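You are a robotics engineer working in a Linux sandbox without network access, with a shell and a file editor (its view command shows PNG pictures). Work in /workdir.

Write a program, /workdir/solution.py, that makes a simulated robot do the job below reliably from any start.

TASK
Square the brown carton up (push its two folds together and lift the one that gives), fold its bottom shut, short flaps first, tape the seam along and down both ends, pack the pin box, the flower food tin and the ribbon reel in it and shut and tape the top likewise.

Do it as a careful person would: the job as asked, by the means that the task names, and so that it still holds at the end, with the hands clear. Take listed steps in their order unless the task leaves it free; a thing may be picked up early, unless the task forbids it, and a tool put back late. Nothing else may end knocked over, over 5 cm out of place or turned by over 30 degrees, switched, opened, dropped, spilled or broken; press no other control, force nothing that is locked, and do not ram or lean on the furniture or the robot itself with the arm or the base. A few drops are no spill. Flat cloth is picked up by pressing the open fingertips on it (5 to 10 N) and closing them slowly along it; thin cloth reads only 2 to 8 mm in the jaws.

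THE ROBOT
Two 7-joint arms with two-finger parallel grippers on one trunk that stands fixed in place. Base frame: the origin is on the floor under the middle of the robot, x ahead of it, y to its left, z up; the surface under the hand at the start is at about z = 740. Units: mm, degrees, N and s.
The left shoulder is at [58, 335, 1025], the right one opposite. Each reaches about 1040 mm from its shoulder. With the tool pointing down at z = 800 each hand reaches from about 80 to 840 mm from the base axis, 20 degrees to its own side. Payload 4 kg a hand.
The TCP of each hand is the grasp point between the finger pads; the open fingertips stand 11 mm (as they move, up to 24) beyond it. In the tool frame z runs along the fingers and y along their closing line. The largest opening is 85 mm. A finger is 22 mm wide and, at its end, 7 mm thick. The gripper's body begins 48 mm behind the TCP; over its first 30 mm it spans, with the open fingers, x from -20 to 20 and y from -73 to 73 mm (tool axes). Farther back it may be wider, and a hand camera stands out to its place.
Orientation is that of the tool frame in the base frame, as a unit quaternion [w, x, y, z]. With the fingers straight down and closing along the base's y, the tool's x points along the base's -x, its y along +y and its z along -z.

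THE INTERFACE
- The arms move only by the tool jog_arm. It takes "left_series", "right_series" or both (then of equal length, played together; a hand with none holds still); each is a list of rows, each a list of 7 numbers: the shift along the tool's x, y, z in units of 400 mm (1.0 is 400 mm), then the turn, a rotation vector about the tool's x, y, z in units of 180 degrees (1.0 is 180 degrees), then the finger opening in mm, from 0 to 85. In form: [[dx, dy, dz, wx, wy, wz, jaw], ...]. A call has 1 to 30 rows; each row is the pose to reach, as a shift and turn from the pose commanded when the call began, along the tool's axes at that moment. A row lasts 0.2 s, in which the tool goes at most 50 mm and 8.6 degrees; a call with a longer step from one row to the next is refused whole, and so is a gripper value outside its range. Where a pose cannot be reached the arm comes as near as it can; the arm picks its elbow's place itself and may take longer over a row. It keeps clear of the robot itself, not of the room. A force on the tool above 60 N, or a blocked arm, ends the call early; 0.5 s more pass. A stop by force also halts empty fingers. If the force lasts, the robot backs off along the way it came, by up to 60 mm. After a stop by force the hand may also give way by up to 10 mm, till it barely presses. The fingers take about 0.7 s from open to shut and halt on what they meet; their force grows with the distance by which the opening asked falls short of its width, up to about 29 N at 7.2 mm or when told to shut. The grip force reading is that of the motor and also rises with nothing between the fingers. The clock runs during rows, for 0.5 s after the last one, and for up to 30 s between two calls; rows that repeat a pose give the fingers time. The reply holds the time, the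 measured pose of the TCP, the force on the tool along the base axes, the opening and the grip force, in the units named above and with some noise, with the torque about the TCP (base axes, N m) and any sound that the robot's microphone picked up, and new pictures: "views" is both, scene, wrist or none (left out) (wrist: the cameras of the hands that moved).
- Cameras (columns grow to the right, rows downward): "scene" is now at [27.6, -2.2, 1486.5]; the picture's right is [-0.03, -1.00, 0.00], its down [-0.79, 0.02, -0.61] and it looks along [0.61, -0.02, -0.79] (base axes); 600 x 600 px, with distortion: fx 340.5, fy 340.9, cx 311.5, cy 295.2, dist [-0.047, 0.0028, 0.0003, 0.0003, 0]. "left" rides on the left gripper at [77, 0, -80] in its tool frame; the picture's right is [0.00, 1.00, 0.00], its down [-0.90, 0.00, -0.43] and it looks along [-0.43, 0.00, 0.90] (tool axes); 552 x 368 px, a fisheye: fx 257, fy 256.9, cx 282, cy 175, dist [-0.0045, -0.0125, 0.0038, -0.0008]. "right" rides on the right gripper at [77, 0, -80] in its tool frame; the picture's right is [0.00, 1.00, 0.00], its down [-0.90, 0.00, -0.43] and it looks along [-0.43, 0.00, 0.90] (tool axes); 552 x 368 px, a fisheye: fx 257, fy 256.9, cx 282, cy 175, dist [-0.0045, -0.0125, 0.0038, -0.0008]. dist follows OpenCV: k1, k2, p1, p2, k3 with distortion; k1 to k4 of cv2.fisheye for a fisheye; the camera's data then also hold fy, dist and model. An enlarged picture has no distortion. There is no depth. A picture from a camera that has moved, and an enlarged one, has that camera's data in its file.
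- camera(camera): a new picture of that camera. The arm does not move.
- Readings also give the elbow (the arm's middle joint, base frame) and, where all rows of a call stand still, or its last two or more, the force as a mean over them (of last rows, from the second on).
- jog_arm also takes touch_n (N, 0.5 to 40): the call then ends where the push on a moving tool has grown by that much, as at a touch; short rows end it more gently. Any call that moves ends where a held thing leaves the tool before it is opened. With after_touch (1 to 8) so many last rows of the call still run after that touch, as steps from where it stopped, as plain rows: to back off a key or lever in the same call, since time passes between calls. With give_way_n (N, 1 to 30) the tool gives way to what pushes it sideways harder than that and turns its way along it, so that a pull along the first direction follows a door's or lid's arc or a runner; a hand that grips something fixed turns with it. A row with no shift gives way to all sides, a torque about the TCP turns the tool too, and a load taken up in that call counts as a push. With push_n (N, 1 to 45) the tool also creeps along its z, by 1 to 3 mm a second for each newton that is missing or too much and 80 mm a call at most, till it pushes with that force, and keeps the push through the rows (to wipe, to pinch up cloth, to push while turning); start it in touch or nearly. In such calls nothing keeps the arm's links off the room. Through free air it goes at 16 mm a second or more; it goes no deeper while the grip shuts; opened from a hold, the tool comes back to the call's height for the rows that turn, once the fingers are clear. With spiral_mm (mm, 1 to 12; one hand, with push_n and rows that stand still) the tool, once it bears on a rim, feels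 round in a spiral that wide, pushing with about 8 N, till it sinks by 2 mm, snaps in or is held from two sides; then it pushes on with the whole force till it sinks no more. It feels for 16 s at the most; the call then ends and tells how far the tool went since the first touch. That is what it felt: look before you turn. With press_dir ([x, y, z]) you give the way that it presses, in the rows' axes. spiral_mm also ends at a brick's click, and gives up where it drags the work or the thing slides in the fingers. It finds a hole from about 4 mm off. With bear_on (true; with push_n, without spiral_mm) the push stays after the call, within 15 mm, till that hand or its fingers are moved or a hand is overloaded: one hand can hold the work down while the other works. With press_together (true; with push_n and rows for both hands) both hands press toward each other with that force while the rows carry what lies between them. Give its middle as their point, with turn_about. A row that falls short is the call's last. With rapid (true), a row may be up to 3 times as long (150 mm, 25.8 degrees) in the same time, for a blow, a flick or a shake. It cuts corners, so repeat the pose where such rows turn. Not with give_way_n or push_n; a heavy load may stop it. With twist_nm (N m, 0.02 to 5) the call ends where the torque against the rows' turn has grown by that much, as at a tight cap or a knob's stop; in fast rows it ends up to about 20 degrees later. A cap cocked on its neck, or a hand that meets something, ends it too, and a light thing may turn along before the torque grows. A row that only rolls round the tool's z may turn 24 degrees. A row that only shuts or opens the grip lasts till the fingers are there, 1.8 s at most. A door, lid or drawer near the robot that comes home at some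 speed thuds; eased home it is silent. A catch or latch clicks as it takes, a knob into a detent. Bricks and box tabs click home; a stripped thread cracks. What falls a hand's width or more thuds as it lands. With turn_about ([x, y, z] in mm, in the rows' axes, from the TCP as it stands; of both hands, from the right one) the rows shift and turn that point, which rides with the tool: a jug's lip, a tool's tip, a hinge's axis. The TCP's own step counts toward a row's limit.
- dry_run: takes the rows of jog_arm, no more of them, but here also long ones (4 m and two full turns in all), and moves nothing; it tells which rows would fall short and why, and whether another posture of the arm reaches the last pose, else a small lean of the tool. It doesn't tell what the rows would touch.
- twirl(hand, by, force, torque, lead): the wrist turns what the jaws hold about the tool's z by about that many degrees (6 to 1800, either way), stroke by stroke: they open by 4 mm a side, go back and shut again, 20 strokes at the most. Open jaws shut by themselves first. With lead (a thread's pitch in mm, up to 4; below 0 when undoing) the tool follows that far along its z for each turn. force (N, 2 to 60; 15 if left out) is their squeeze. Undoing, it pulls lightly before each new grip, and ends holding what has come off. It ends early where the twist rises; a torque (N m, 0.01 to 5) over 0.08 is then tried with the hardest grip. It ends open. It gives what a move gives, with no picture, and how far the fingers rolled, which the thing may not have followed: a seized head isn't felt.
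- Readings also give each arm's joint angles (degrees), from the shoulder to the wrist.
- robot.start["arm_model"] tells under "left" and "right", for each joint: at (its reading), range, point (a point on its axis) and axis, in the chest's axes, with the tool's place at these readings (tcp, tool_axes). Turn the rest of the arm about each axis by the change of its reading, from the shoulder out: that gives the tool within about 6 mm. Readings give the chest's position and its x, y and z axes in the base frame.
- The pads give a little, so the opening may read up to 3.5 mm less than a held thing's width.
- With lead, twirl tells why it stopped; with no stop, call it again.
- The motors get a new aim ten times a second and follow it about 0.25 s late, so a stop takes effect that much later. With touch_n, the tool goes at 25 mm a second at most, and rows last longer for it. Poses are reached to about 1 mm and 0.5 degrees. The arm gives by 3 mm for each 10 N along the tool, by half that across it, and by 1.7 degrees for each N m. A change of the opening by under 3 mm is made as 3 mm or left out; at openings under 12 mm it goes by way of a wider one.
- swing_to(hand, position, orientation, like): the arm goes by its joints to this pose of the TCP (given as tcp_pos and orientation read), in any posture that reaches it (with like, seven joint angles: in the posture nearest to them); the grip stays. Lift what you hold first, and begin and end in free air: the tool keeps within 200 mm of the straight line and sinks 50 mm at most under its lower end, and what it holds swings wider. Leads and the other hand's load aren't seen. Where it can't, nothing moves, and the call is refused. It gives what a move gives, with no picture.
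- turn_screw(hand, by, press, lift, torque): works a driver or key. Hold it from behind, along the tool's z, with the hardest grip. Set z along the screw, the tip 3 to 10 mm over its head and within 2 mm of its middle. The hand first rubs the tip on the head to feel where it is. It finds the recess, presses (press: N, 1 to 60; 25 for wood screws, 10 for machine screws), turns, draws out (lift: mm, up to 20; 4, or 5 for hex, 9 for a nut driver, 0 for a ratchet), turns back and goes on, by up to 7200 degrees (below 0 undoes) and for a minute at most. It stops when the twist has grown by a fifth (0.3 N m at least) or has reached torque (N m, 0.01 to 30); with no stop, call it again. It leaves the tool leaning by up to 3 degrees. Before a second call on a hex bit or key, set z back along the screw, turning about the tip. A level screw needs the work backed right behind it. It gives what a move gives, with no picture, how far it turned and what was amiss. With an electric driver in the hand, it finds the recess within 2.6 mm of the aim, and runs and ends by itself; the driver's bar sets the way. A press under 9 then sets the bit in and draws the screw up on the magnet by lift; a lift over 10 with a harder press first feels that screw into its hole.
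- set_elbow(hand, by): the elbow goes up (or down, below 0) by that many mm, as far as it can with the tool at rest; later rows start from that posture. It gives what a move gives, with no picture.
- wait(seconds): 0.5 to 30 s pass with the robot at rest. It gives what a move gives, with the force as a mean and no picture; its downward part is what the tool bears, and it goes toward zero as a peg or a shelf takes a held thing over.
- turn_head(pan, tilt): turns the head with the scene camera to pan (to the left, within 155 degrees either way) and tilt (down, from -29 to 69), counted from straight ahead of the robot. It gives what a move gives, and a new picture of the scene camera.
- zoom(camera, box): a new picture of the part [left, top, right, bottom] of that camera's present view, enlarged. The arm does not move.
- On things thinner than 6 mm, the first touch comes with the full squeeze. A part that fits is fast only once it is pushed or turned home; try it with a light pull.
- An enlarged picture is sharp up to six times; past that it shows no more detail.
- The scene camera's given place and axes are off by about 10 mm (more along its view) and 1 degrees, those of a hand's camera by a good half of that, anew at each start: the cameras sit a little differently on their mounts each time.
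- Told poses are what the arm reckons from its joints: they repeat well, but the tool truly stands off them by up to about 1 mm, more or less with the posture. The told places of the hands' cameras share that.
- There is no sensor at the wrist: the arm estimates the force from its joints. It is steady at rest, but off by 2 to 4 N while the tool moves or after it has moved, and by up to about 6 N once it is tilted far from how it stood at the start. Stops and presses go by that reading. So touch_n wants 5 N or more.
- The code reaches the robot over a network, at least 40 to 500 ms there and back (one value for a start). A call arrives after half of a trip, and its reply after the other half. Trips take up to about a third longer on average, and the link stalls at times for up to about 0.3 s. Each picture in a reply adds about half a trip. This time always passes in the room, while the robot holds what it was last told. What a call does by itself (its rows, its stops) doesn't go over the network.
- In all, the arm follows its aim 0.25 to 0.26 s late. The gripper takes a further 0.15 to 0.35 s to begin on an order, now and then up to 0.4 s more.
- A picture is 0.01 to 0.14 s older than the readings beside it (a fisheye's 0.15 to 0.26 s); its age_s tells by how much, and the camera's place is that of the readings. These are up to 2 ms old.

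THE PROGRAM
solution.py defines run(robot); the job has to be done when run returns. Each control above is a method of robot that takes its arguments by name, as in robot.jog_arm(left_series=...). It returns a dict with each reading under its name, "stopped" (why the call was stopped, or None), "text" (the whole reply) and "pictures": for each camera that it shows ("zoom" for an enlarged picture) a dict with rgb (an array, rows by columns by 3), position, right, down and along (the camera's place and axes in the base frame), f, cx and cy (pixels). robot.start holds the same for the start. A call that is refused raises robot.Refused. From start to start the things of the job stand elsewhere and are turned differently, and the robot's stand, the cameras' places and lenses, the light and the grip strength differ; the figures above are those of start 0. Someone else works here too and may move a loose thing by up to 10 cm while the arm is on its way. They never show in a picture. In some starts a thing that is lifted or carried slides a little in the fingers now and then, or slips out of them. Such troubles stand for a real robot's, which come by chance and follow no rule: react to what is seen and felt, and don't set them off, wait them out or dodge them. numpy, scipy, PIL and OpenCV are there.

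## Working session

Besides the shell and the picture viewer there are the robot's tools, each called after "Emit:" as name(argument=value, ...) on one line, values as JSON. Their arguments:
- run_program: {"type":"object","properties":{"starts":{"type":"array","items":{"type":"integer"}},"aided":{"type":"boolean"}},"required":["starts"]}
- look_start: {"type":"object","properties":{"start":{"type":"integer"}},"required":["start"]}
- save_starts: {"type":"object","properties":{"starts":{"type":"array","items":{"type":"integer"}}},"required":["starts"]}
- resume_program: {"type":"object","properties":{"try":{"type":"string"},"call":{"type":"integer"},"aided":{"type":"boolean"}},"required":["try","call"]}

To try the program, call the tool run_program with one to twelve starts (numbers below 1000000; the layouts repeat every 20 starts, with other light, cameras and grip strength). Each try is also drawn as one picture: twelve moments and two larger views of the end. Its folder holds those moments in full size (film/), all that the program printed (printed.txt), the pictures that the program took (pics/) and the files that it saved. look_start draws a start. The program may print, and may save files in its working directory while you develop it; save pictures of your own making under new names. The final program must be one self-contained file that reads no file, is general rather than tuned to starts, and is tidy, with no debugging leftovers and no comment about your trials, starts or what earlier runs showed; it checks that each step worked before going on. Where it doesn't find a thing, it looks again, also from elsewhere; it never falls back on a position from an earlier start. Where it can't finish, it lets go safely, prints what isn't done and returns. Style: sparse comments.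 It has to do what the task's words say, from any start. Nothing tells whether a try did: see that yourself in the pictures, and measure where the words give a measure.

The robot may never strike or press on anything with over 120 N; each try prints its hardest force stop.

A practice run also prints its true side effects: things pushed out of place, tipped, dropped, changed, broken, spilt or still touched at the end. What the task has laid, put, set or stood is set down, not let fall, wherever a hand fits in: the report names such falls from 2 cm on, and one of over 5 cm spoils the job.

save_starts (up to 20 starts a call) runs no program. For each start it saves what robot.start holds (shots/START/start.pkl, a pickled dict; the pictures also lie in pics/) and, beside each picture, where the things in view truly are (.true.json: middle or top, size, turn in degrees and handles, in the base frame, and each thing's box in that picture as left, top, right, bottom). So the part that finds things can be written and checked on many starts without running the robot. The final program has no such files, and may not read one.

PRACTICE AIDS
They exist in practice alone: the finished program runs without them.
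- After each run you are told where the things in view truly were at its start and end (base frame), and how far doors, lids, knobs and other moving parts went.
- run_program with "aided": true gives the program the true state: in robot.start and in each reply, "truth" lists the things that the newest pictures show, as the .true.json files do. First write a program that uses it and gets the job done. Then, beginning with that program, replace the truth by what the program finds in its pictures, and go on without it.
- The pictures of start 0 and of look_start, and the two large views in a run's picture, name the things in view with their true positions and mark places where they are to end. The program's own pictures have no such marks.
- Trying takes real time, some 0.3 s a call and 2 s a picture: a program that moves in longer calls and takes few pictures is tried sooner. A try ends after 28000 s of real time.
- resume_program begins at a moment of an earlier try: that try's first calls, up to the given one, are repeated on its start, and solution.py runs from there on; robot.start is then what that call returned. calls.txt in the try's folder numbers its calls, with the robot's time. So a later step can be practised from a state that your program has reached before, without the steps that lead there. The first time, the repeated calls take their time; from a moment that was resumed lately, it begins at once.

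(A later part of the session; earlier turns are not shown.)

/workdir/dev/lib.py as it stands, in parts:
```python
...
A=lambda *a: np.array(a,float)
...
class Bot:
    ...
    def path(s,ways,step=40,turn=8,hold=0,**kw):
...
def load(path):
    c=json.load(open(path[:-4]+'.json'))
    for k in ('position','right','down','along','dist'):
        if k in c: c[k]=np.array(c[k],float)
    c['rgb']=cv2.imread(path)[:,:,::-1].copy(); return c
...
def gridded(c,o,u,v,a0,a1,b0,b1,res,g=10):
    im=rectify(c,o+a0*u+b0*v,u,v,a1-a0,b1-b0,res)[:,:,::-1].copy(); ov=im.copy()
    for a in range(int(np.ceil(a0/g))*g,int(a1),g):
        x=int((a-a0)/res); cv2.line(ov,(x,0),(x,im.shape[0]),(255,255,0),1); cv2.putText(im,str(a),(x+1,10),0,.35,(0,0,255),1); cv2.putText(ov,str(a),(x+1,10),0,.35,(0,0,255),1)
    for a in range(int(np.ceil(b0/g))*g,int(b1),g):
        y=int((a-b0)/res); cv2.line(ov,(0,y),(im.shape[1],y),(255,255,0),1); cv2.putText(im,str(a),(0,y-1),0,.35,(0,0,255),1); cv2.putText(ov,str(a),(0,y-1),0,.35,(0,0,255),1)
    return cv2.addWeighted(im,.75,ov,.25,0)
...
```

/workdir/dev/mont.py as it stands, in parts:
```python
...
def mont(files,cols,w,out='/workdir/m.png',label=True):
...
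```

```bash
cd /workdir; ls; cat dev/lib.py; cat solution.py; ls runs; tail -5 runs/016_start2/calls.txt
```

```text
dev
m.png
pics
runs
shots
solution.py
start0
import numpy as np, cv2, json, os, pickle
from scipy.spatial.transform import Rotation as Rot
np.set_printoptions(precision=1, suppress=True, linewidth=200)
A=lambda *a: np.array(a,float)
X,Y,Z=np.eye(3)
def unit(v): v=np.asarray(v,float); return v/np.linalg.norm(v)
def rot(axis,deg): return Rot.from_rotvec(unit(axis)*np.radians(deg)).as_matrix()
def q2m(q): return Rot.from_quat([q[1],q[2],q[3],q[0]]).as_matrix()
def m2q(m): q=Rot.from_matrix(m).as_quat(); return [float(q[3]),float(q[0]),float(q[1]),float(q[2])]
def frame(z,y=None,x=None):
    z=unit(z)
    if y is not None:
        y=unit(np.asarray(y,float)-z*np.dot(y,z)); x=np.cross(y,z)
    else:
        x=unit(np.asarray(x,float)-z*np.dot(x,z)); y=np.cross(z,x)
    return np.column_stack([x,y,z])
DOWN=frame(-Z,y=Y)
def down(yaw): return rot(Z,yaw)@DOWN
def angle(R1,R2): return np.degrees(Rot.from_matrix(R1.T@R2).magnitude())
HANDS=('left','right')
class Bot:
    def __init__(s,robot):
        s.robot=robot; s.r=robot.start; s.p={}; s.R={}; s.jaw={}
        s.truth={}; s.last=HANDS
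        s.take(robot.start)
        for h in HANDS:
            s.sync(h); s.jaw[h]=min(85,s.r[h+'_gripper_width'])
        import glob
        for f in sorted(glob.glob('/workdir/runs/*/state_%.1f.pkl'%s.r['time']))[::-1]:
            d=pickle.load(open(f,'rb'))
            if all(np.linalg.norm(d['m'][h]-s.pos(h))<1 for h in HANDS): s.p,s.R,s.jaw=d['p'],d['R'],d['jaw']; print('state',f); break
    def save(s):
        pickle.dump(dict(p=s.p,R=s.R,jaw=s.jaw,m={h:s.pos(h) for h in HANDS}),open('state_%.1f.pkl'%s.r['time'],'wb'))
    def take(s,r):
        if 'left_tcp_pos' in r: s.r=r
        t=r.get('truth')
        if t:
            for o in (t['things'] if isinstance(t,dict) else t): s.truth[o['name'].replace('brown carton ','')]=o
        return r
    def pos(s,h): return np.array(s.r[h+'_tcp_pos'],float)
    def ori(s,h): return q2m(s.r[h+'_orientation'])
    def force(s,h): return np.array(s.r[h+'_contact_force'],float)
    def width(s,h): return s.r[h+'_gripper_width']
    def joints(s,h): return np.array(s.r[h+'_joint angles'],float)
    def sync(s,h): s.p[h]=s.pos(h); s.R[h]=s.ori(h)
    def show(s,tag=''):
        o=f"[{s.r['time']:.0f}] {tag}"
        for h in HANDS: o+=(f" | {h[0]} {s.pos(h).round().astype(int)} F{s.force(h)} w{s.width(h):.0f}" if h in s.last else '')
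        if s.r.get('stopped'): o+=' STOP '+str(s.r['stopped']).replace('the force on the tool changed by as much as was asked','touch').split(';')[0][:110]
        for k in s.r:
            if 'sound' in k: o+=f' {k}:{s.r[k]}'
        print(o,flush=True)
    def row(s,h,p,R,j):
        d=s.R[h].T@(p-s.p[h])/400
        w=Rot.from_matrix(s.R[h].T@R).as_rotvec()/np.pi
        return [float(v) for v in (*d,*w,np.clip(j,0,85))]
    def play(s,rows,**kw):
        n=max(len(v) for v in rows.values())
        rows={h:v+[v[-1]]*(n-len(v)) for h,v in rows.items()}
        views=kw.pop('views',None); s.last=tuple(rows)
        for i in range(0,n,30):
            a={h+'_series':[s.row(h,*w) for w in v[i:i+30]] for h,v in rows.items()}
            if views and i+30>=n: a['views']=views
            r=s.take(s.robot.jog_arm(**a,**kw))
            for h,v in rows.items():
                s.p[h],s.R[h],s.jaw[h]=v[min(n,i+30)-1]
                if r['stopped'] or 'push_n' in kw or 'give_way_n' in kw: s.sync(h)
            if extra(r) and not r['stopped']: print('  !',extra(r)[:400])
            s.save()
            if r['stopped']: break
        return r
    def path(s,ways,step=40,turn=8,hold=0,**kw):
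        n=max(len(v) for v in ways.values())
        cur={h:(s.p[h],s.R[h],s.jaw[h]) for h in ways}; rows={h:[] for h in ways}
        for i in range(n):
            nxt={}
            for h,v in ways.items():
                w=tuple(v[i])+(None,)*3 if i<len(v) else (None,)*3
                nxt[h]=tuple(c if x is None else x for x,c in zip(w[:3],cur[h]))
            m=max(1,*[int(np.ceil(max(np.linalg.norm(nxt[h][0]-cur[h][0])/step,angle(cur[h][1],nxt[h][1])/turn)-1e-6)) for h in ways])
            for h in ways:
                (p0,R0,j0),(p1,R1,j1)=cur[h],nxt[h]
                rv=Rot.from_matrix(R0.T@R1).as_rotvec()
                for k in range(1,m+1):
                    t=k/m; rows[h].append((p0+(np.asarray(p1,float)-p0)*t,R0@Rot.from_rotvec(rv*t).as_matrix(),j0+(j1-j0)*t))
                cur[h]=rows[h][-1]
        for h in rows: rows[h]+=[rows[h][-1]]*hold
        return s.play(rows,**kw)
    def move(s,h,p=None,R=None,j=None,**kw): return s.path({h:[(p,R,j)]},**kw)
    def grip(s,h,j,**kw): return s.play({h:[(s.p[h],s.R[h],j)]},**kw)
    def cam(s,c): r=s.take(s.robot.camera(camera=c)); s.save(); return r['pictures'][c]
    def zoom(s,c,box): r=s.take(s.robot.zoom(camera=c,box=[int(v) for v in box])); s.save(); return r['pictures']['zoom']
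def project(c,P):
    P=np.asarray(P,float); d=P-c['position']
    x,y,z=d@c['right'],d@c['down'],d@c['along']
    k=c.get('dist')
    if c.get('model')=='fisheye':
        r=np.hypot(x,y)+1e-9; t=np.arctan2(r,z); t2=t*t
        g=t*(1+t2*(k[0]+t2*(k[1]+t2*(k[2]+t2*k[3]))))/r; x,y=x*g,y*g
    else:
        x,y=x/z,y/z
        if k is not None:
            r2=x*x+y*y; g=1+r2*(k[0]+r2*(k[1]+r2*k[4]))
            x,y=x*g+2*k[2]*x*y+k[3]*(r2+2*x*x),y*g+k[2]*(r2+2*y*y)+2*k[3]*x*y
    return np.stack([c['cx']+c['f']*x,c['cy']+c.get('fy',c['f'])*y],-1)
def zoom_at(b,cam,c,P,half):
    u,v=project(c,P); return b.zoom(cam,[u-half,v-half,u+half,v+half])
def load(path):
    c=json.load(open(path[:-4]+'.json'))
    for k in ('position','right','down','along','dist'):
        if k in c: c[k]=np.array(c[k],float)
    c['rgb']=cv2.imread(path)[:,:,::-1].copy(); return c
def rectify(c,o,u,v,nu,nv,res):
    a=(np.arange(int(nu/res))+.5)*res; bb=(np.arange(int(nv/res))+.5)*res
    P=o+a[None,:,None]*u+bb[:,None,None]*v
    m=project(c,P).astype(np.float32)
    m[(P-c['position'])@c['along']<1]=-10
    return cv2.remap(c['rgb'],m[...,0],m[...,1],cv2.INTER_LINEAR)
def gridded(c,o,u,v,a0,a1,b0,b1,res,g=10):
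    im=rectify(c,o+a0*u+b0*v,u,v,a1-a0,b1-b0,res)[:,:,::-1].copy(); ov=im.copy()
    for a in range(int(np.ceil(a0/g))*g,int(a1),g):
        x=int((a-a0)/res); cv2.line(ov,(x,0),(x,im.shape[0]),(255,255,0),1); cv2.putText(im,str(a),(x+1,10),0,.35,(0,0,255),1); cv2.putText(ov,str(a),(x+1,10),0,.35,(0,0,255),1)
    for a in range(int(np.ceil(b0/g))*g,int(b1),g):
        y=int((a-b0)/res); cv2.line(ov,(0,y),(im.shape[1],y),(255,255,0),1); cv2.putText(im,str(a),(0,y-1),0,.35,(0,0,255),1); cv2.putText(ov,str(a),(0,y-1),0,.35,(0,0,255),1)
    return cv2.addWeighted(im,.75,ov,.25,0)
CAM_P=A(77,0,-80); CAM_R=np.column_stack([A(0,1,0),unit(A(-.9025,0,-.4307)),unit(A(-.4307,0,.9025))])
def cam_pose(pos,target,tooly):
    Rc=frame(np.asarray(target)-pos,x=tooly); R=Rc@CAM_R.T
    return pos-R@CAM_P,R
class Arm:
    def __init__(s,m,chest=A(0,0,1025)):
        s.at=np.array(m['at']); s.lim=np.array(m['range']); s.pt=np.array(m['point'])+chest
        s.ax=np.array([unit(a) for a in m['axis']]); s.tcp=np.array(m['tcp'])+chest
        u,_,vt=np.linalg.svd(np.array(m['tool_axes']).T); s.R0=u@vt
    def fk(s,q):
        Rs=Rot.from_rotvec(s.ax*np.radians(q-s.at)[:,None]).as_matrix()
        R=np.eye(3); t=np.zeros(3); pts=[]; axs=[]
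        for i in range(7):
            pts.append(R@s.pt[i]+t); axs.append(R@s.ax[i])
            t=t+R@(s.pt[i]-Rs[i]@s.pt[i]); R=R@Rs[i]
        return R@s.tcp+t,R@s.R0,np.array(pts),np.array(axs)
    def ik(s,p,R,q,n=30,center=0.0):
        q=np.array(q,float)
        for _ in range(n):
            p0,R0,pts,axs=s.fk(q)
            e=np.r_[(p-p0)/300,Rot.from_matrix(R@R0.T).as_rotvec()]
            if np.linalg.norm(e)<1e-3 and not center: break
            J=np.vstack([np.cross(axs,p0-pts).T/300,axs.T])
            Ji=J.T@np.linalg.inv(J@J.T+1e-3*np.eye(6))
            d=Ji@e
            if center:
                mid=s.lim.mean(1); half=(s.lim[:,1]-s.lim[:,0])/2
                d+=center*(np.eye(7)-Ji@J)@(-((q-mid)/half)**5)
            d=np.degrees(d); d*=min(1,15/max(1e-9,abs(d).max()))
            q=np.clip(q+d,s.lim[:,0],s.lim[:,1])
        p0,R0,_,_=s.fk(q)
        return q,np.linalg.norm(p-p0)+3*angle(R,R0)
def ext(w): return 11+np.sqrt(57.15**2-(w/2-5)**2)-43.1-0.6*(85-w)/85
def angles(b):
    o=''
    for k in ('right wall','back wall','left wall','left bottom flap','right bottom flap','front bottom flap','back bottom flap','left top flap','right top flap','front top flap','back top flap'):
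        if k in b.truth: o+=' '+''.join(w[0] for w in k.split())+'=%d'%b.truth[k]['now']
    for k in ('brown carton','inside'):
        if k in b.truth: t=b.truth[k]; o+=f" {k[:3]}:{t.get('centre',t.get('top'))} y{t['yaw']} t{t.get('tilt')}"
    return o
def extra(r):
    return ' // '.join(l for l in r['text'].split('\n') if not l.startswith(('time','left_','right_','chest','head','left joints','right joints','truth')))
def snap(b,P=None,half=110,tag=''):
    b.truth={}
    if P is None: b.cam('scene')
    else:
        if not hasattr(b,'sc'): b.sc=b.cam('scene')
        zoom_at(b,'scene',b.sc,P,half)
    print('   ',tag,angles(b),flush=True)
import sys,time; sys.path.insert(0,'/workdir/dev')
from lib import *
def run(robot):
    b=Bot(robot); t0=time.time()
    u=rot(Z,-99)@X; C=A(567,-101,740); h=np.cross(Z,u)
    def vee(a,back=0,dz=0):
        t=np.radians(a); r=35
        F=C+u*(100+140*np.cos(t))+Z*(3.8+140*np.sin(t)+dz)
        z=-(u*np.cos(t/2)+Z*np.sin(t/2))
        w=2*(r*np.sin(t/2)+3.9*np.cos(t/2))
        tip=F+z*(r*np.cos(t/2)-3.9*np.sin(t/2)-back)
        return tip-z*ext(w),frame(z,x=h),w
    P=C+u*0+Z*70
    def arc(a0,a1,dz):
        b.path({'right':[vee(a,0,dz) for a in np.linspace(a0,a1,int(abs(a1-a0)/3)+2)]},hold=3); b.show(str(a1))
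    arc(125,140,-6); snap(b,P); print(b.truth['left wall']['now'])
    arc(140,110,-6); arc(110,90,-6); snap(b,P)
    b.path({'right':[vee(90,25)]},step=4); snap(b,P,tag='rel'); print(b.truth['left wall']['now'])
    b.path({'right':[vee(90,150)]})
    b.take(robot.wait(seconds=10)); snap(b,P,tag='rel'); print(b.truth['left wall']['now'])
    for k,v in b.truth.items():
        if 'pivot' in v: d=np.array(v['pivot'])-A(*b.truth['brown carton']['centre'][:2],740); c=np.array(v['centre'])-A(*b.truth['brown carton']['centre'][:2],740); print(k,A(d@u,d@h,d[2]),A(c@u,c@h,c[2]))
002_start0
003_start0
004_start0
005_start0
006_start2
007_start2
008_start2
009_start2
010_start2
011_start2
012_start2
013_start2
014_start2
015_start2
016_start2
39 78.2 s jog_arm
40 78.4 s zoom
41 80.2 s jog_arm
42 90.9 s wait
43 91.2 s zoom
```

View /workdir/start0/pics/000_scene.png

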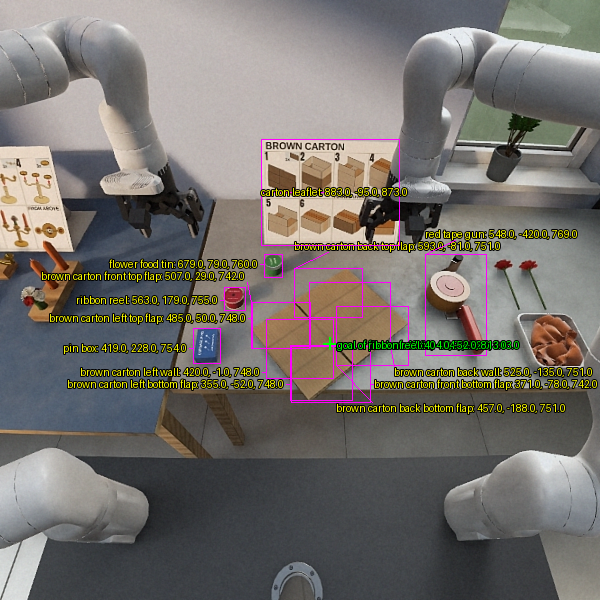

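```bash
cd /workdir; ls shots/2 shots/2/pics 2>/dev/null | head -20; python -c "
import json,glob
f=sorted(glob.glob('shots/2/**/*scene*.true.json',recursive=True))[0]
d=json.load(open(f))
for t in (d['things'] if isinstance(d,dict) else d): print(t)
if isinstance(d,dict): print({k:v for k,v in d.items() if k!='things'})
"; cat runs/016_start2/printed.txt | tail -30; ls runs/016_start2 runs/016_start2/pics
```

```text
shots/2:
pics
start.pkl

shots/2/pics:
000_left.json
000_left.png
000_left.true.json
000_right.json
000_right.png
000_right.true.json
000_scene.json
000_scene.png
000_scene.true.json
{'name': 'brown carton', 'centre': [565.0, -100.0, 742.0], 'size': [200.0, 101.0, 4.0], 'yaw': -99.0, 'tilt': 0, 'foot_top_z': [740.0, 743.0]}
{'name': 'pin box', 'centre': [639.0, 122.0, 754.0], 'size': [80.0, 50.0, 28.0], 'yaw': 135.0, 'tilt': 0, 'foot_top_z': [740.0, 768.0], 'box': [198, 268, 230, 298]}
{'name': 'brown carton inside', 'top': [521.0, -94.0, 813.0], 'size': [188.0, 128.0], 'yaw': -99.0}
{'name': 'flower food tin', 'centre': [490.0, 107.0, 760.0], 'size': [52.0, 52.0, 40.0], 'yaw': -126.0, 'tilt': 0, 'foot_top_z': [740.0, 780.0], 'box': [212, 311, 234, 335]}
{'name': 'ribbon reel', 'centre': [401.0, 127.0, 755.0], 'size': [54.0, 54.0, 30.0], 'yaw': 130.0, 'tilt': 0, 'foot_top_z': [740.0, 770.0], 'box': [206, 343, 230, 367]}
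{'name': 'brown carton left bottom flap', 'centre': [488.0, -58.0, 748.0], 'handles': [[458.0, -76.0, 749.0]], 'moves': 'turns', 'axis': [-0.15, -0.99, 0.03], 'pivot': [523.0, -63.0, 748.0], 'now': 0.0, 'shut_open': [90.0, 0.0], 'box': [259, 301, 308, 327]}
{'name': 'brown carton back bottom flap', 'centre': [459.0, -226.0, 751.0], 'handles': [[427.0, -254.0, 751.0]], 'moves': 'turns', 'axis': [-0.15, -0.99, 0.0], 'pivot': [494.0, -231.0, 751.0], 'now': 0.0, 'shut_open': [90.0, 0.0], 'box': [308, 297, 380, 324]}
{'name': 'brown carton back wall', 'centre': [544.0, -239.0, 751.0], 'moves': 'turns', 'axis': [-0.99, 0.15, 0.0], 'pivot': [530.0, -337.0, 749.0], 'now': 178.0, 'shut_open': [90.0, 0.0], 'box': [304, 269, 376, 303]}
{'name': 'brown carton left wall', 'centre': [570.0, -70.0, 748.0], 'moves': 'turns', 'axis': [-0.99, 0.15, 0.0], 'pivot': [559.0, -140.0, 749.0], 'now': 2.0, 'shut_open': [90.0, 0.0], 'box': [258, 275, 307, 306]}
{'name': 'brown carton front bottom flap', 'centre': [480.0, -87.0, 742.0], 'handles': [[458.0, -51.0, 742.0]], 'moves': 'turns', 'axis': [0.15, 0.99, 0.0], 'pivot': [515.0, -93.0, 742.0], 'now': 0.0, 'shut_open': [90.0, 0.0], 'box': [259, 303, 330, 329]}
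{'name': 'brown carton back top flap', 'centre': [630.0, -251.0, 751.0], 'handles': [[657.0, -255.0, 751.0]], 'moves': 'turns', 'axis': [0.15, 0.99, 0.0], 'pivot': [594.0, -246.0, 751.0], 'now': 0.0, 'shut_open': [90.0, 0.0], 'box': [303, 253, 367, 274]}
{'name': 'brown carton left top flap', 'centre': [651.0, -83.0, 748.0], 'handles': [[678.0, -87.0, 748.0]], 'moves': 'turns', 'axis': [0.15, 0.99, -0.03], 'pivot': [616.0, -77.0, 748.0], 'now': 0.0, 'shut_open': [90.0, 0.0], 'box': [259, 258, 303, 280]}
{'name': 'red tape gun', 'centre': [536.0, -480.0, 769.0], 'size': [307.0, 125.0, 58.0], 'yaw': 8.0, 'tilt': 0, 'foot_top_z': [740.0, 798.0], 'handles': [[445.0, -511.0, 769.0]], 'box': [388, 226, 456, 310]}
{'name': 'brown carton front top flap', 'centre': [650.0, -113.0, 742.0], 'handles': [[677.0, -117.0, 742.0]], 'moves': 'turns', 'axis': [-0.15, -0.99, 0.0], 'pivot': [615.0, -108.0, 742.0], 'now': 0.0, 'shut_open': [90.0, 0.0], 'box': [302, 259, 305, 275]}
{'name': 'carton leaflet', 'centre': [836.0, -218.0, 873.0], 'size': [420.0, 193.0, 265.0], 'yaw': -86.0, 'tilt': 0, 'foot_top_z': [740.0, 1005.0], 'box': [233, 137, 376, 257]}
{'time_s': 0.0}
state /workdir/runs/015_start2/state_66.3.pkl
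[70] 140 | r [570 -99 847] F[-4.7 -5.5 21.3] w72
      rw=135 bw=45 lw=135 lbf=0 rbf=0 fbf=0 bbf=0 ltf=0 rtf=0 ftf=0 btf=0 bro:[570.0, -99.0, 742.0] y-99.0 t0 ins:[526.0, -92.0, 813.0] y-99.0 tNone
135.0
[72] 110 | r [ 565 -113  850] F[-0.1 -0.9  0.9] w66 STOP stopped in row 5 (right hand): the held thing left the tool
[75] 90 | r [ 552 -198  880] F[0.3 0.2 5.4] w56
      rw=93 bw=86 lw=93 lbf=0 rbf=0 fbf=0 bbf=0 ltf=0 rtf=0 ftf=0 btf=0 bro:[567.0, -107.0, 742.0] y-98.0 t0 ins:[523.0, -101.0, 813.0] y-98.0 tNone
    rel  rw=89 bw=90 lw=89 lbf=0 rbf=0 fbf=0 bbf=0 ltf=0 rtf=0 ftf=0 btf=0 bro:[567.0, -107.0, 742.0] y-98.0 t0 ins:[523.0, -101.0, 813.0] y-98.0 tNone
89.1
    rel  rw=89 bw=90 lw=89 lbf=0 rbf=0 fbf=0 bbf=0 ltf=0 rtf=0 btf=0 bro:[567.0, -107.0, 742.0] y-98.0 t0 ins:[523.0, -101.0, 813.0] y-98.0 tNone
89.1
right wall [100.1   0.7   3. ] [103.1   1.1  74. ]
left wall [-97.   -1.2 144. ] [-100.    -1.7   74. ]
right bottom flap [103.4 -45.4  73. ] [104.1 -81.7  73. ]
left bottom flap [-99.7 -48.2  74. ] [-99.2 -83.5  74. ]
left top flap [-101.4   45.7   74. ] [-100.9   81.2   74. ]
right top flap [102.8  47.7  73. ] [102.3  83.   73. ]
back wall [102.1   1.  143. ] [  2.    0.3 145. ]
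back bottom flap [  3.  -51.2 145. ] [  3.6 -86.5 145. ]
back top flap [  2.1  50.9 145. ] [  1.5  86.3 145. ]
front bottom flap [  0.9 -50.5   2. ] [  1.6 -86.8   2. ]
runs/016_start2:
calls.txt
film
film.png
pics
printed.txt
solution.py
state_69.6.pkl
state_72.2.pkl
state_75.4.pkl
state_78.2.pkl
state_80.2.pkl
state_90.9.pkl

runs/016_start2/pics:
050_scene.json
050_scene.png
051_zoom.json
051_zoom.png
055_zoom.json
055_zoom.png
057_zoom.json
057_zoom.png
061_zoom.json
061_zoom.png
```

View /workdir/runs/016_start2/pics/061_zoom.png

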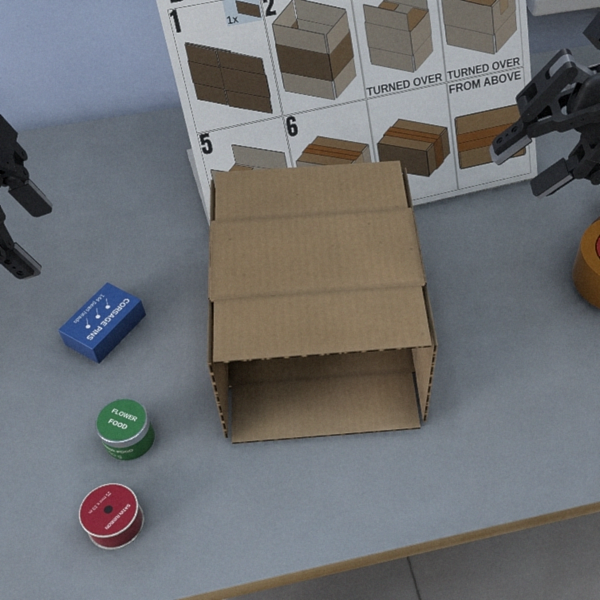

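```bash
cd /workdir; cat runs/016_start2/calls.txt; cat runs/011_start2/solution.py; ls runs/*/pics | head -120; cat dev/mont.py
```

```text
1 1.3 s jog_arm
2 8.1 s jog_arm
3 10.2 s jog_arm
4 12.6 s jog_arm
5 15.0 s jog_arm
6 16.5 s jog_arm
7 18.1 s jog_arm
8 20.6 s jog_arm
9 22.5 s jog_arm
10 25.3 s jog_arm
11 25.6 s camera
12 26.0 s zoom
13 29.1 s jog_arm
14 29.4 s zoom
15 32.5 s jog_arm
16 32.8 s zoom
17 35.3 s jog_arm
18 35.6 s zoom
19 37.5 s jog_arm
20 43.5 s jog_arm
21 43.8 s camera
22 44.2 s zoom
23 46.5 s jog_arm
24 51.2 s jog_arm
25 53.4 s jog_arm
26 54.9 s jog_arm
27 56.5 s jog_arm
28 59.2 s jog_arm
29 62.5 s jog_arm
30 62.8 s camera
31 63.2 s zoom
32 66.3 s jog_arm
33 69.6 s jog_arm
34 69.9 s camera
35 70.4 s zoom
36 72.2 s jog_arm
37 75.4 s jog_arm
38 75.6 s zoom
39 78.2 s jog_arm
40 78.4 s zoom
41 80.2 s jog_arm
42 90.9 s wait
43 91.2 s zoom
import sys,time; sys.path.insert(0,'/workdir/dev')
from lib import *
def run(robot):
    b=Bot(robot); t0=time.time()
    u=rot(Z,-99)@X; C=A(565,-100,740); h=np.cross(Z,u)
    W=70; e=ext(W)
    def lean(s,a): return frame(-Z*np.cos(np.radians(a))+s*u*np.sin(np.radians(a)),x=-s*u)
    def tcp(c,R): return c-R@A(-11,0,e)
    def corner(hand): return b.pos(hand)+b.ori(hand)@A(-11,0,e)
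    def rep(tag):
        cl,cr=corner('left')-C,corner('right')-C
        gap=np.linalg.norm(cr-cl)
        print(f"{tag} gap {gap:.1f} z {cl[2]:.1f} {cr[2]:.1f} F {b.force('left')} {b.force('right')}",b.r['stopped'] or '')
        return gap
    for la,zl,ra,zr,d in ((8,3.3,15,8,22),(5,2.2,12,5.5,22),(12,4.8,15,9.3,22)):
        RL=lean(1,la); RR=lean(-1,ra)
        L=C-u*100+Z*zl; Rr=C+u*240+Z*zr
        b.path({'left':[(tcp(L-u*7+Z*15,RL),RL,W),(tcp(L-u*6,RL),)],'right':[(tcp(Rr+u*7+Z*15,RR),RR,W),(tcp(Rr+u*6,RR),)]},hold=2)
        b.path({'left':[(tcp(L+u*d,RL),)],'right':[(tcp(Rr-u*d,RR),)]},hold=2,step=5); g0=rep('push')
        for z in (3,6,12,20):
            b.path({'left':[(b.p['left'],)],'right':[(tcp(Rr-u*d+Z*z,RR),)]},hold=2,step=2); g=rep(f'z{z}')
        snap(b,C+u*70+Z*40)
        if b.truth['left wall']['now']>3: return
        b.path({'right':[(tcp(Rr-u*d,RR),)]},step=8)
        b.path({'left':[(tcp(L-u*7,RL),)],'right':[(tcp(Rr+u*7,RR),)]},step=10)
runs/002_start0/pics:
000_left.json
000_left.png
000_right.json
000_right.png
000_scene.json
000_scene.png

runs/003_start0/pics:
000_left.json
000_left.png
000_right.json
000_right.png
000_scene.json
000_scene.png
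001_scene.json
001_scene.png
002_zoom.json
002_zoom.png
003_right.json
003_right.png
004_zoom.json
004_zoom.png
006_zoom.json
006_zoom.png

runs/004_start0/pics:
000_left.json
000_left.png
000_right.json
000_right.png
000_scene.json
000_scene.png
003_right.json
003_right.png
007_scene.json
007_scene.png
008_zoom.json
008_zoom.png
010_zoom.json
010_zoom.png
012_zoom.json
012_zoom.png
015_zoom.json
015_zoom.png
017_zoom.json
017_zoom.png
020_zoom.json
020_zoom.png

runs/005_start0/pics:
000_left.json
000_left.png
000_right.json
000_right.png
000_scene.json
000_scene.png
003_zoom.json
003_zoom.png
006_zoom.json
006_zoom.png
008_zoom.json
008_zoom.png
012_zoom.json
012_zoom.png
014_zoom.json
014_zoom.png
020_zoom.json
020_zoom.png

runs/006_start2/pics:
000_left.json
000_left.png
000_right.json
000_right.png
000_scene.json
000_scene.png
010_scene.json
010_scene.png
011_zoom.json
011_zoom.png
022_zoom.json
022_zoom.png
026_zoom.json
026_zoom.png
031_zoom.json
031_zoom.png
035_zoom.json
035_zoom.png
039_zoom.json
039_zoom.png
041_zoom.json
041_zoom.png
044_zoom.json
044_zoom.png

runs/007_start2/pics:
023_zoom.json
023_zoom.png
041_scene.json
041_scene.png
042_zoom.json
042_zoom.png
045_zoom.json
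045_zoom.png
049_zoom.json
049_zoom.png
053_zoom.json
053_zoom.png
057_zoom.json
057_zoom.png
061_zoom.json
061_zoom.png
063_zoom.json
063_zoom.png
066_zoom.json
066_zoom.png

runs/008_start2/pics:
011_scene.json
import sys,cv2,numpy as np
def mont(files,cols,w,out='/workdir/m.png',label=True):
    ims=[]
    for f in files:
        im=cv2.imread(f) if isinstance(f,str) else f
        im=cv2.resize(im,(w,int(im.shape[0]*w/im.shape[1])),interpolation=cv2.INTER_AREA if im.shape[1]>w else cv2.INTER_CUBIC)
        if label and isinstance(f,str): cv2.putText(im,f.split('/')[-1][:-4],(3,13),0,.45,(0,255,255),1)
        ims.append(im)
    rows=[]
    for i in range(0,len(ims),cols):
        r=ims[i:i+cols]; H=max(x.shape[0] for x in r)
        r=[np.pad(x,((0,H-x.shape[0]),(0,0),(0,0))) for x in r]; r+=[np.zeros_like(r[0])]*(cols-len(r))
        rows.append(np.hstack(r))
    cv2.imwrite(out,np.vstack(rows))
if __name__=='__main__': mont(sys.argv[3:],int(sys.argv[1]),int(sys.argv[2]))
```

```bash
cd /workdir; cat > dev/topall.py <<'E'
import sys; sys.path.insert(0,'dev')
from lib import *
from mont import mont
ims=[]
for s in range(20):
    c=load(f'shots/{s}/pics/000_scene.png')
    im=gridded(c,A(0,0,740),-Y,-X,-700,750,-1000,-200,3.0,100)
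    cv2.putText(im,str(s),(200,260),0,.8,(0,255,255),2)
    ims.append(im)
mont(ims[:12],3,480,'/workdir/m.png'); mont(ims[12:],3,480,'/workdir/m2.png')
for s in range(20):
    d=json.load(open(f'shots/{s}/pics/000_scene.true.json'))['things']; t={o['name']:o for o in d}
    print(s,*[f"{k[-6:]} {t[k]['centre'][0]:.0f},{t[k]['centre'][1]:.0f} y{t[k]['yaw']:.0f} |" for k in ('brown carton','pin box','flower food tin','ribbon reel','red tape gun','carton leaflet') if k in t])
E
python dev/topall.py
```

```text
0 carton 439,-25 y-52 | in box 419,228 y4 | od tin 679,79 y15 | n reel 563,179 y-91 | pe gun 548,-420 y3 | eaflet 883,-95 y-89 |
1 carton 632,-116 y-107 | in box 611,165 y25 | od tin 639,52 y-78 | n reel 517,134 y102 | pe gun 583,-467 y24 | eaflet 890,-253 y-96 |
2 carton 565,-100 y-99 | in box 639,122 y135 | od tin 490,107 y-126 | n reel 401,127 y130 | pe gun 536,-480 y8 | eaflet 836,-218 y-86 |
3 in box 744,79 y94 | od tin 567,114 y166 | n reel 423,131 y137 | pe gun 676,-522 y-1 | eaflet 883,-216 y-93 |
4 in box 610,143 y65 | od tin 467,168 y-161 | n reel 742,213 y-147 | pe gun 565,-409 y15 | eaflet 906,-133 y-101 |
5 carton 517,-116 y-70 | in box 727,-40 y148 | od tin 593,137 y49 | n reel 460,128 y172 |
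6 carton 445,37 y-86 | in box 654,214 y95 | od tin 455,216 y-168 | n reel 576,235 y-167 |
7 carton 461,-122 y-99 | in box 606,139 y51 | od tin 494,133 y37 | n reel 386,126 y124 | pe gun 554,-464 y14 | eaflet 787,-129 y-89 |
8 carton 493,-128 y-101 | in box 662,96 y66 | od tin 534,107 y-9 | n reel 679,-22 y-111 | pe gun 566,-491 y24 |
9 carton 481,-47 y-107 | in box 618,125 y-50 | od tin 466,131 y83 | n reel 374,197 y-62 | pe gun 499,-430 y12 |
10 in box 689,220 y-55 | od tin 578,237 y-160 | n reel 433,223 y64 |
11 carton 549,-88 y-72 | in box 716,137 y4 | od tin 725,14 y-149 | n reel 479,129 y-138 | pe gun 602,-517 y29 |
12 carton 496,-136 y-103 | in box 633,124 y15 | od tin 606,38 y119 | n reel 482,111 y-47 | pe gun 574,-470 y4 |
13 carton 467,-98 y6 | in box 368,156 y-93 | od tin 541,117 y106 | n reel 456,149 y-159 | pe gun 536,-392 y-5 | eaflet 811,-71 y-83 |
14 in box 685,227 y-97 | od tin 493,144 y115 | n reel 661,112 y152 | pe gun 572,-439 y20 | eaflet 874,-41 y-92 |
15 carton 456,-83 y-81 | in box 534,169 y-51 | od tin 437,76 y175 | n reel 377,152 y-99 | pe gun 620,-481 y2 | eaflet 833,-41 y-96 |
16 carton 511,-84 y-83 | in box 443,114 y-156 | od tin 543,85 y-176 | n reel 601,239 y-6 | pe gun 515,-395 y16 | eaflet 780,-33 y-92 |
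17 carton 499,-101 y-78 | in box 734,-28 y145 | od tin 517,142 y13 | n reel 649,195 y54 | pe gun 659,-468 y3 |
18 carton 638,-35 y-114 | in box 608,184 y132 | od tin 789,249 y-75 | n reel 436,92 y-175 | pe gun 586,-401 y1 | eaflet 887,-76 y-96 |
19 in box 477,153 y134 | od tin 746,60 y12 | n reel 711,145 y110 | pe gun 576,-496 y10 |
```

View /workdir/m.png

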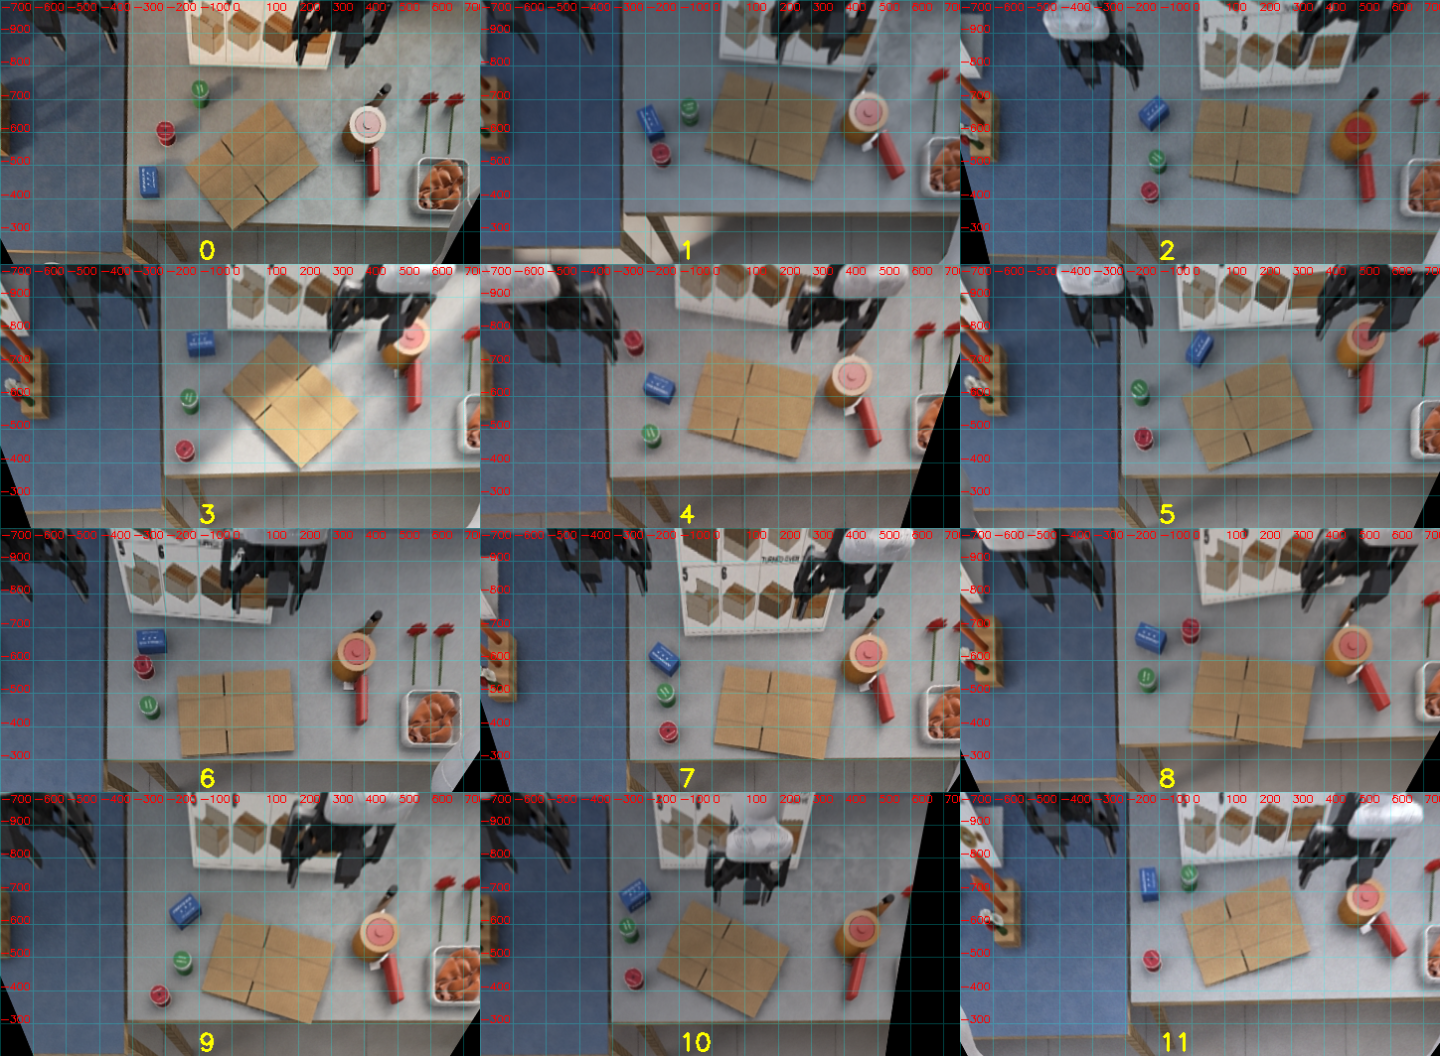

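```bash
cd /workdir; grep -h -i -E "short|reach" runs/*/printed.txt | cut -c1-420 | sort | uniq | head; grep -h "STOP" runs/*/printed.txt | sed 's/.*STOP//' | cut -c1-200 | sort | uniq -c | sort -rn | head; python -c "
import pickle
d=pickle.load(open('shots/2/start.pkl','rb'))
print(d.keys()); print(d['arm_model']); print(d['text'][:1500])"
```

```text
      1  stopped in row 6 (right hand): the force on the tool changed by as much as was asked; the commanded pose now lies on the row's line, as far along as t
      1  stopped in row 6 (left hand): the force on the tool changed by as much as was asked; the commanded pose now lies on the row's line, as far along as th
      1  stopped in row 5 (right hand): the held thing left the tool
      1  stopped in row 3 (right hand): the held thing left the tool
      1  stopped in row 1 (right hand): the held thing left the tool
dict_keys(['stopped', 'text', 'time', 'left_tcp_pos', 'left_orientation', 'left_contact_force', 'left_moment', 'left_gripper_width', 'left_gripper_force', 'left_joint angles', 'left_elbow', 'right_tcp_pos', 'right_orientation', 'right_contact_force', 'right_moment', 'right_gripper_width', 'right_gripper_force', 'right_joint angles', 'right_elbow', 'chest position', 'chest axes', 'head pan, tilt', 'pictures', 'arm_model'])
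{'left': {'at': [-6.44, 33.9, -43.71, 82.91, 23.83, 72.66, 140.49], 'range': [[-175.0, 175.0], [-126.0, 126.0], [-175.0, 175.0], [2.0, 145.0], [-175.0, 175.0], [-117.0, 117.0], [-175.0, 175.0]], 'point': [[60.0, 330.0, -128.4], [59.4, 335.3, 0.0], [175.3, 354.8, 174.6], [288.8, 363.0, 351.7], [439.3, 231.5, 292.1], [517.2, 167.1, 260.6], [517.2, 167.0, 93.1]], 'axis': [[0.0, 0.0, -1.0], [-0.1121, 0.9937, 0.0], [0.5543, 0.0625, 0.83], [0.4888, 0.7826, -0.3854], [0.7369, -0.6069, -0.2977], [0.6358, 0.7719, 0.0003], [0.0005, 0.0001, -1.0]], 'slides': [False, False, False, False, False, False, False], 'tcp': [517.3, 167.0, -48.9], 'tool_axes': [[-1.0, -0.0005, -0.0005], [-0.0005, 1.0, 0.0001], [0.0005, 0.0001, -1.0]]}, 'right': {'at': [-28.47, 30.94, -68.31, 79.76, 28.59, 87.94, 142.3], 'range': [[-175.0, 175.0], [-126.0, 126.0], [-175.0, 175.0], [2.0, 145.0], [-175.0, 175.0], [-117.0, 117.0], [-175.0, 175.0]], 'point': [[60.0, -330.0, -128.4], [57.4, -334.7, 0.0], [149.5, -391.9, 180.4], [241.2, -439.0, 363.9], [402.6, -307.0, 359.8], [486.3, -242.1, 356.1], [486.4, -241.9, 188.7]], 'axis': [[0.0, 0.0, 1.0], [0.4767, 0.8791, 0.0], [-0.452, 0.2451, -0.8577], [-0.5245, 0.7047, 0.4778], [-0.7904, -0.6116, 0.0346], [-0.612, 0.7909, -0.0006], [-0.0014, -0.0004, 1.0]], 'slides': [False, False, False, False, False, False, False], 'tcp': [486.6, -241.8, 46.6], 'tool_axes': [[-1.0, -0.0006, -0.0014], [-0.0006, 1.0, 0.0004], [0.0014, 0.0004, -1.0]]}}
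time: 0.0
left_tcp_pos: [517.3, 167.3, 976.0]
left_orientation: [0.0, 0.0, 1.0, 0.0]
left_contact_force: [0.0, 0.0, 0.0]
left_moment: [0.0, 0.0, 0.0]
left_gripper_width: 85.1
left_gripper_force: 0.0
left_joint angles: [-6.4, 33.9, -43.7, 82.9, 23.8, 72.7, 140.5]
left_elbow: [289.0, 362.8, 1375.8]
right_tcp_pos: [486.8, -241.7, 1071.3]
right_orientation: [0.001, -0.001, 1.0, 0.0]
right_contact_force: [0.0, 0.0, 0.0]
right_moment: [0.0, 0.0, 0.0]
right_gripper_width: 85.1
right_gripper_force: 0.0
right_joint angles: [-28.5, 30.9, -68.3, 79.8, 28.6, 87.9, 142.3]
right_elbow: [241.2, -439.0, 1389.0]
chest position: [0.0, 0.2, 1025.0]
chest axes: [[1.0, 0.0004, 0.0], [-0.0004, 1.0, 0.0], [0.0, 0.0, 1.0]]
head pan, tilt: [-15.0, 54.5]
```

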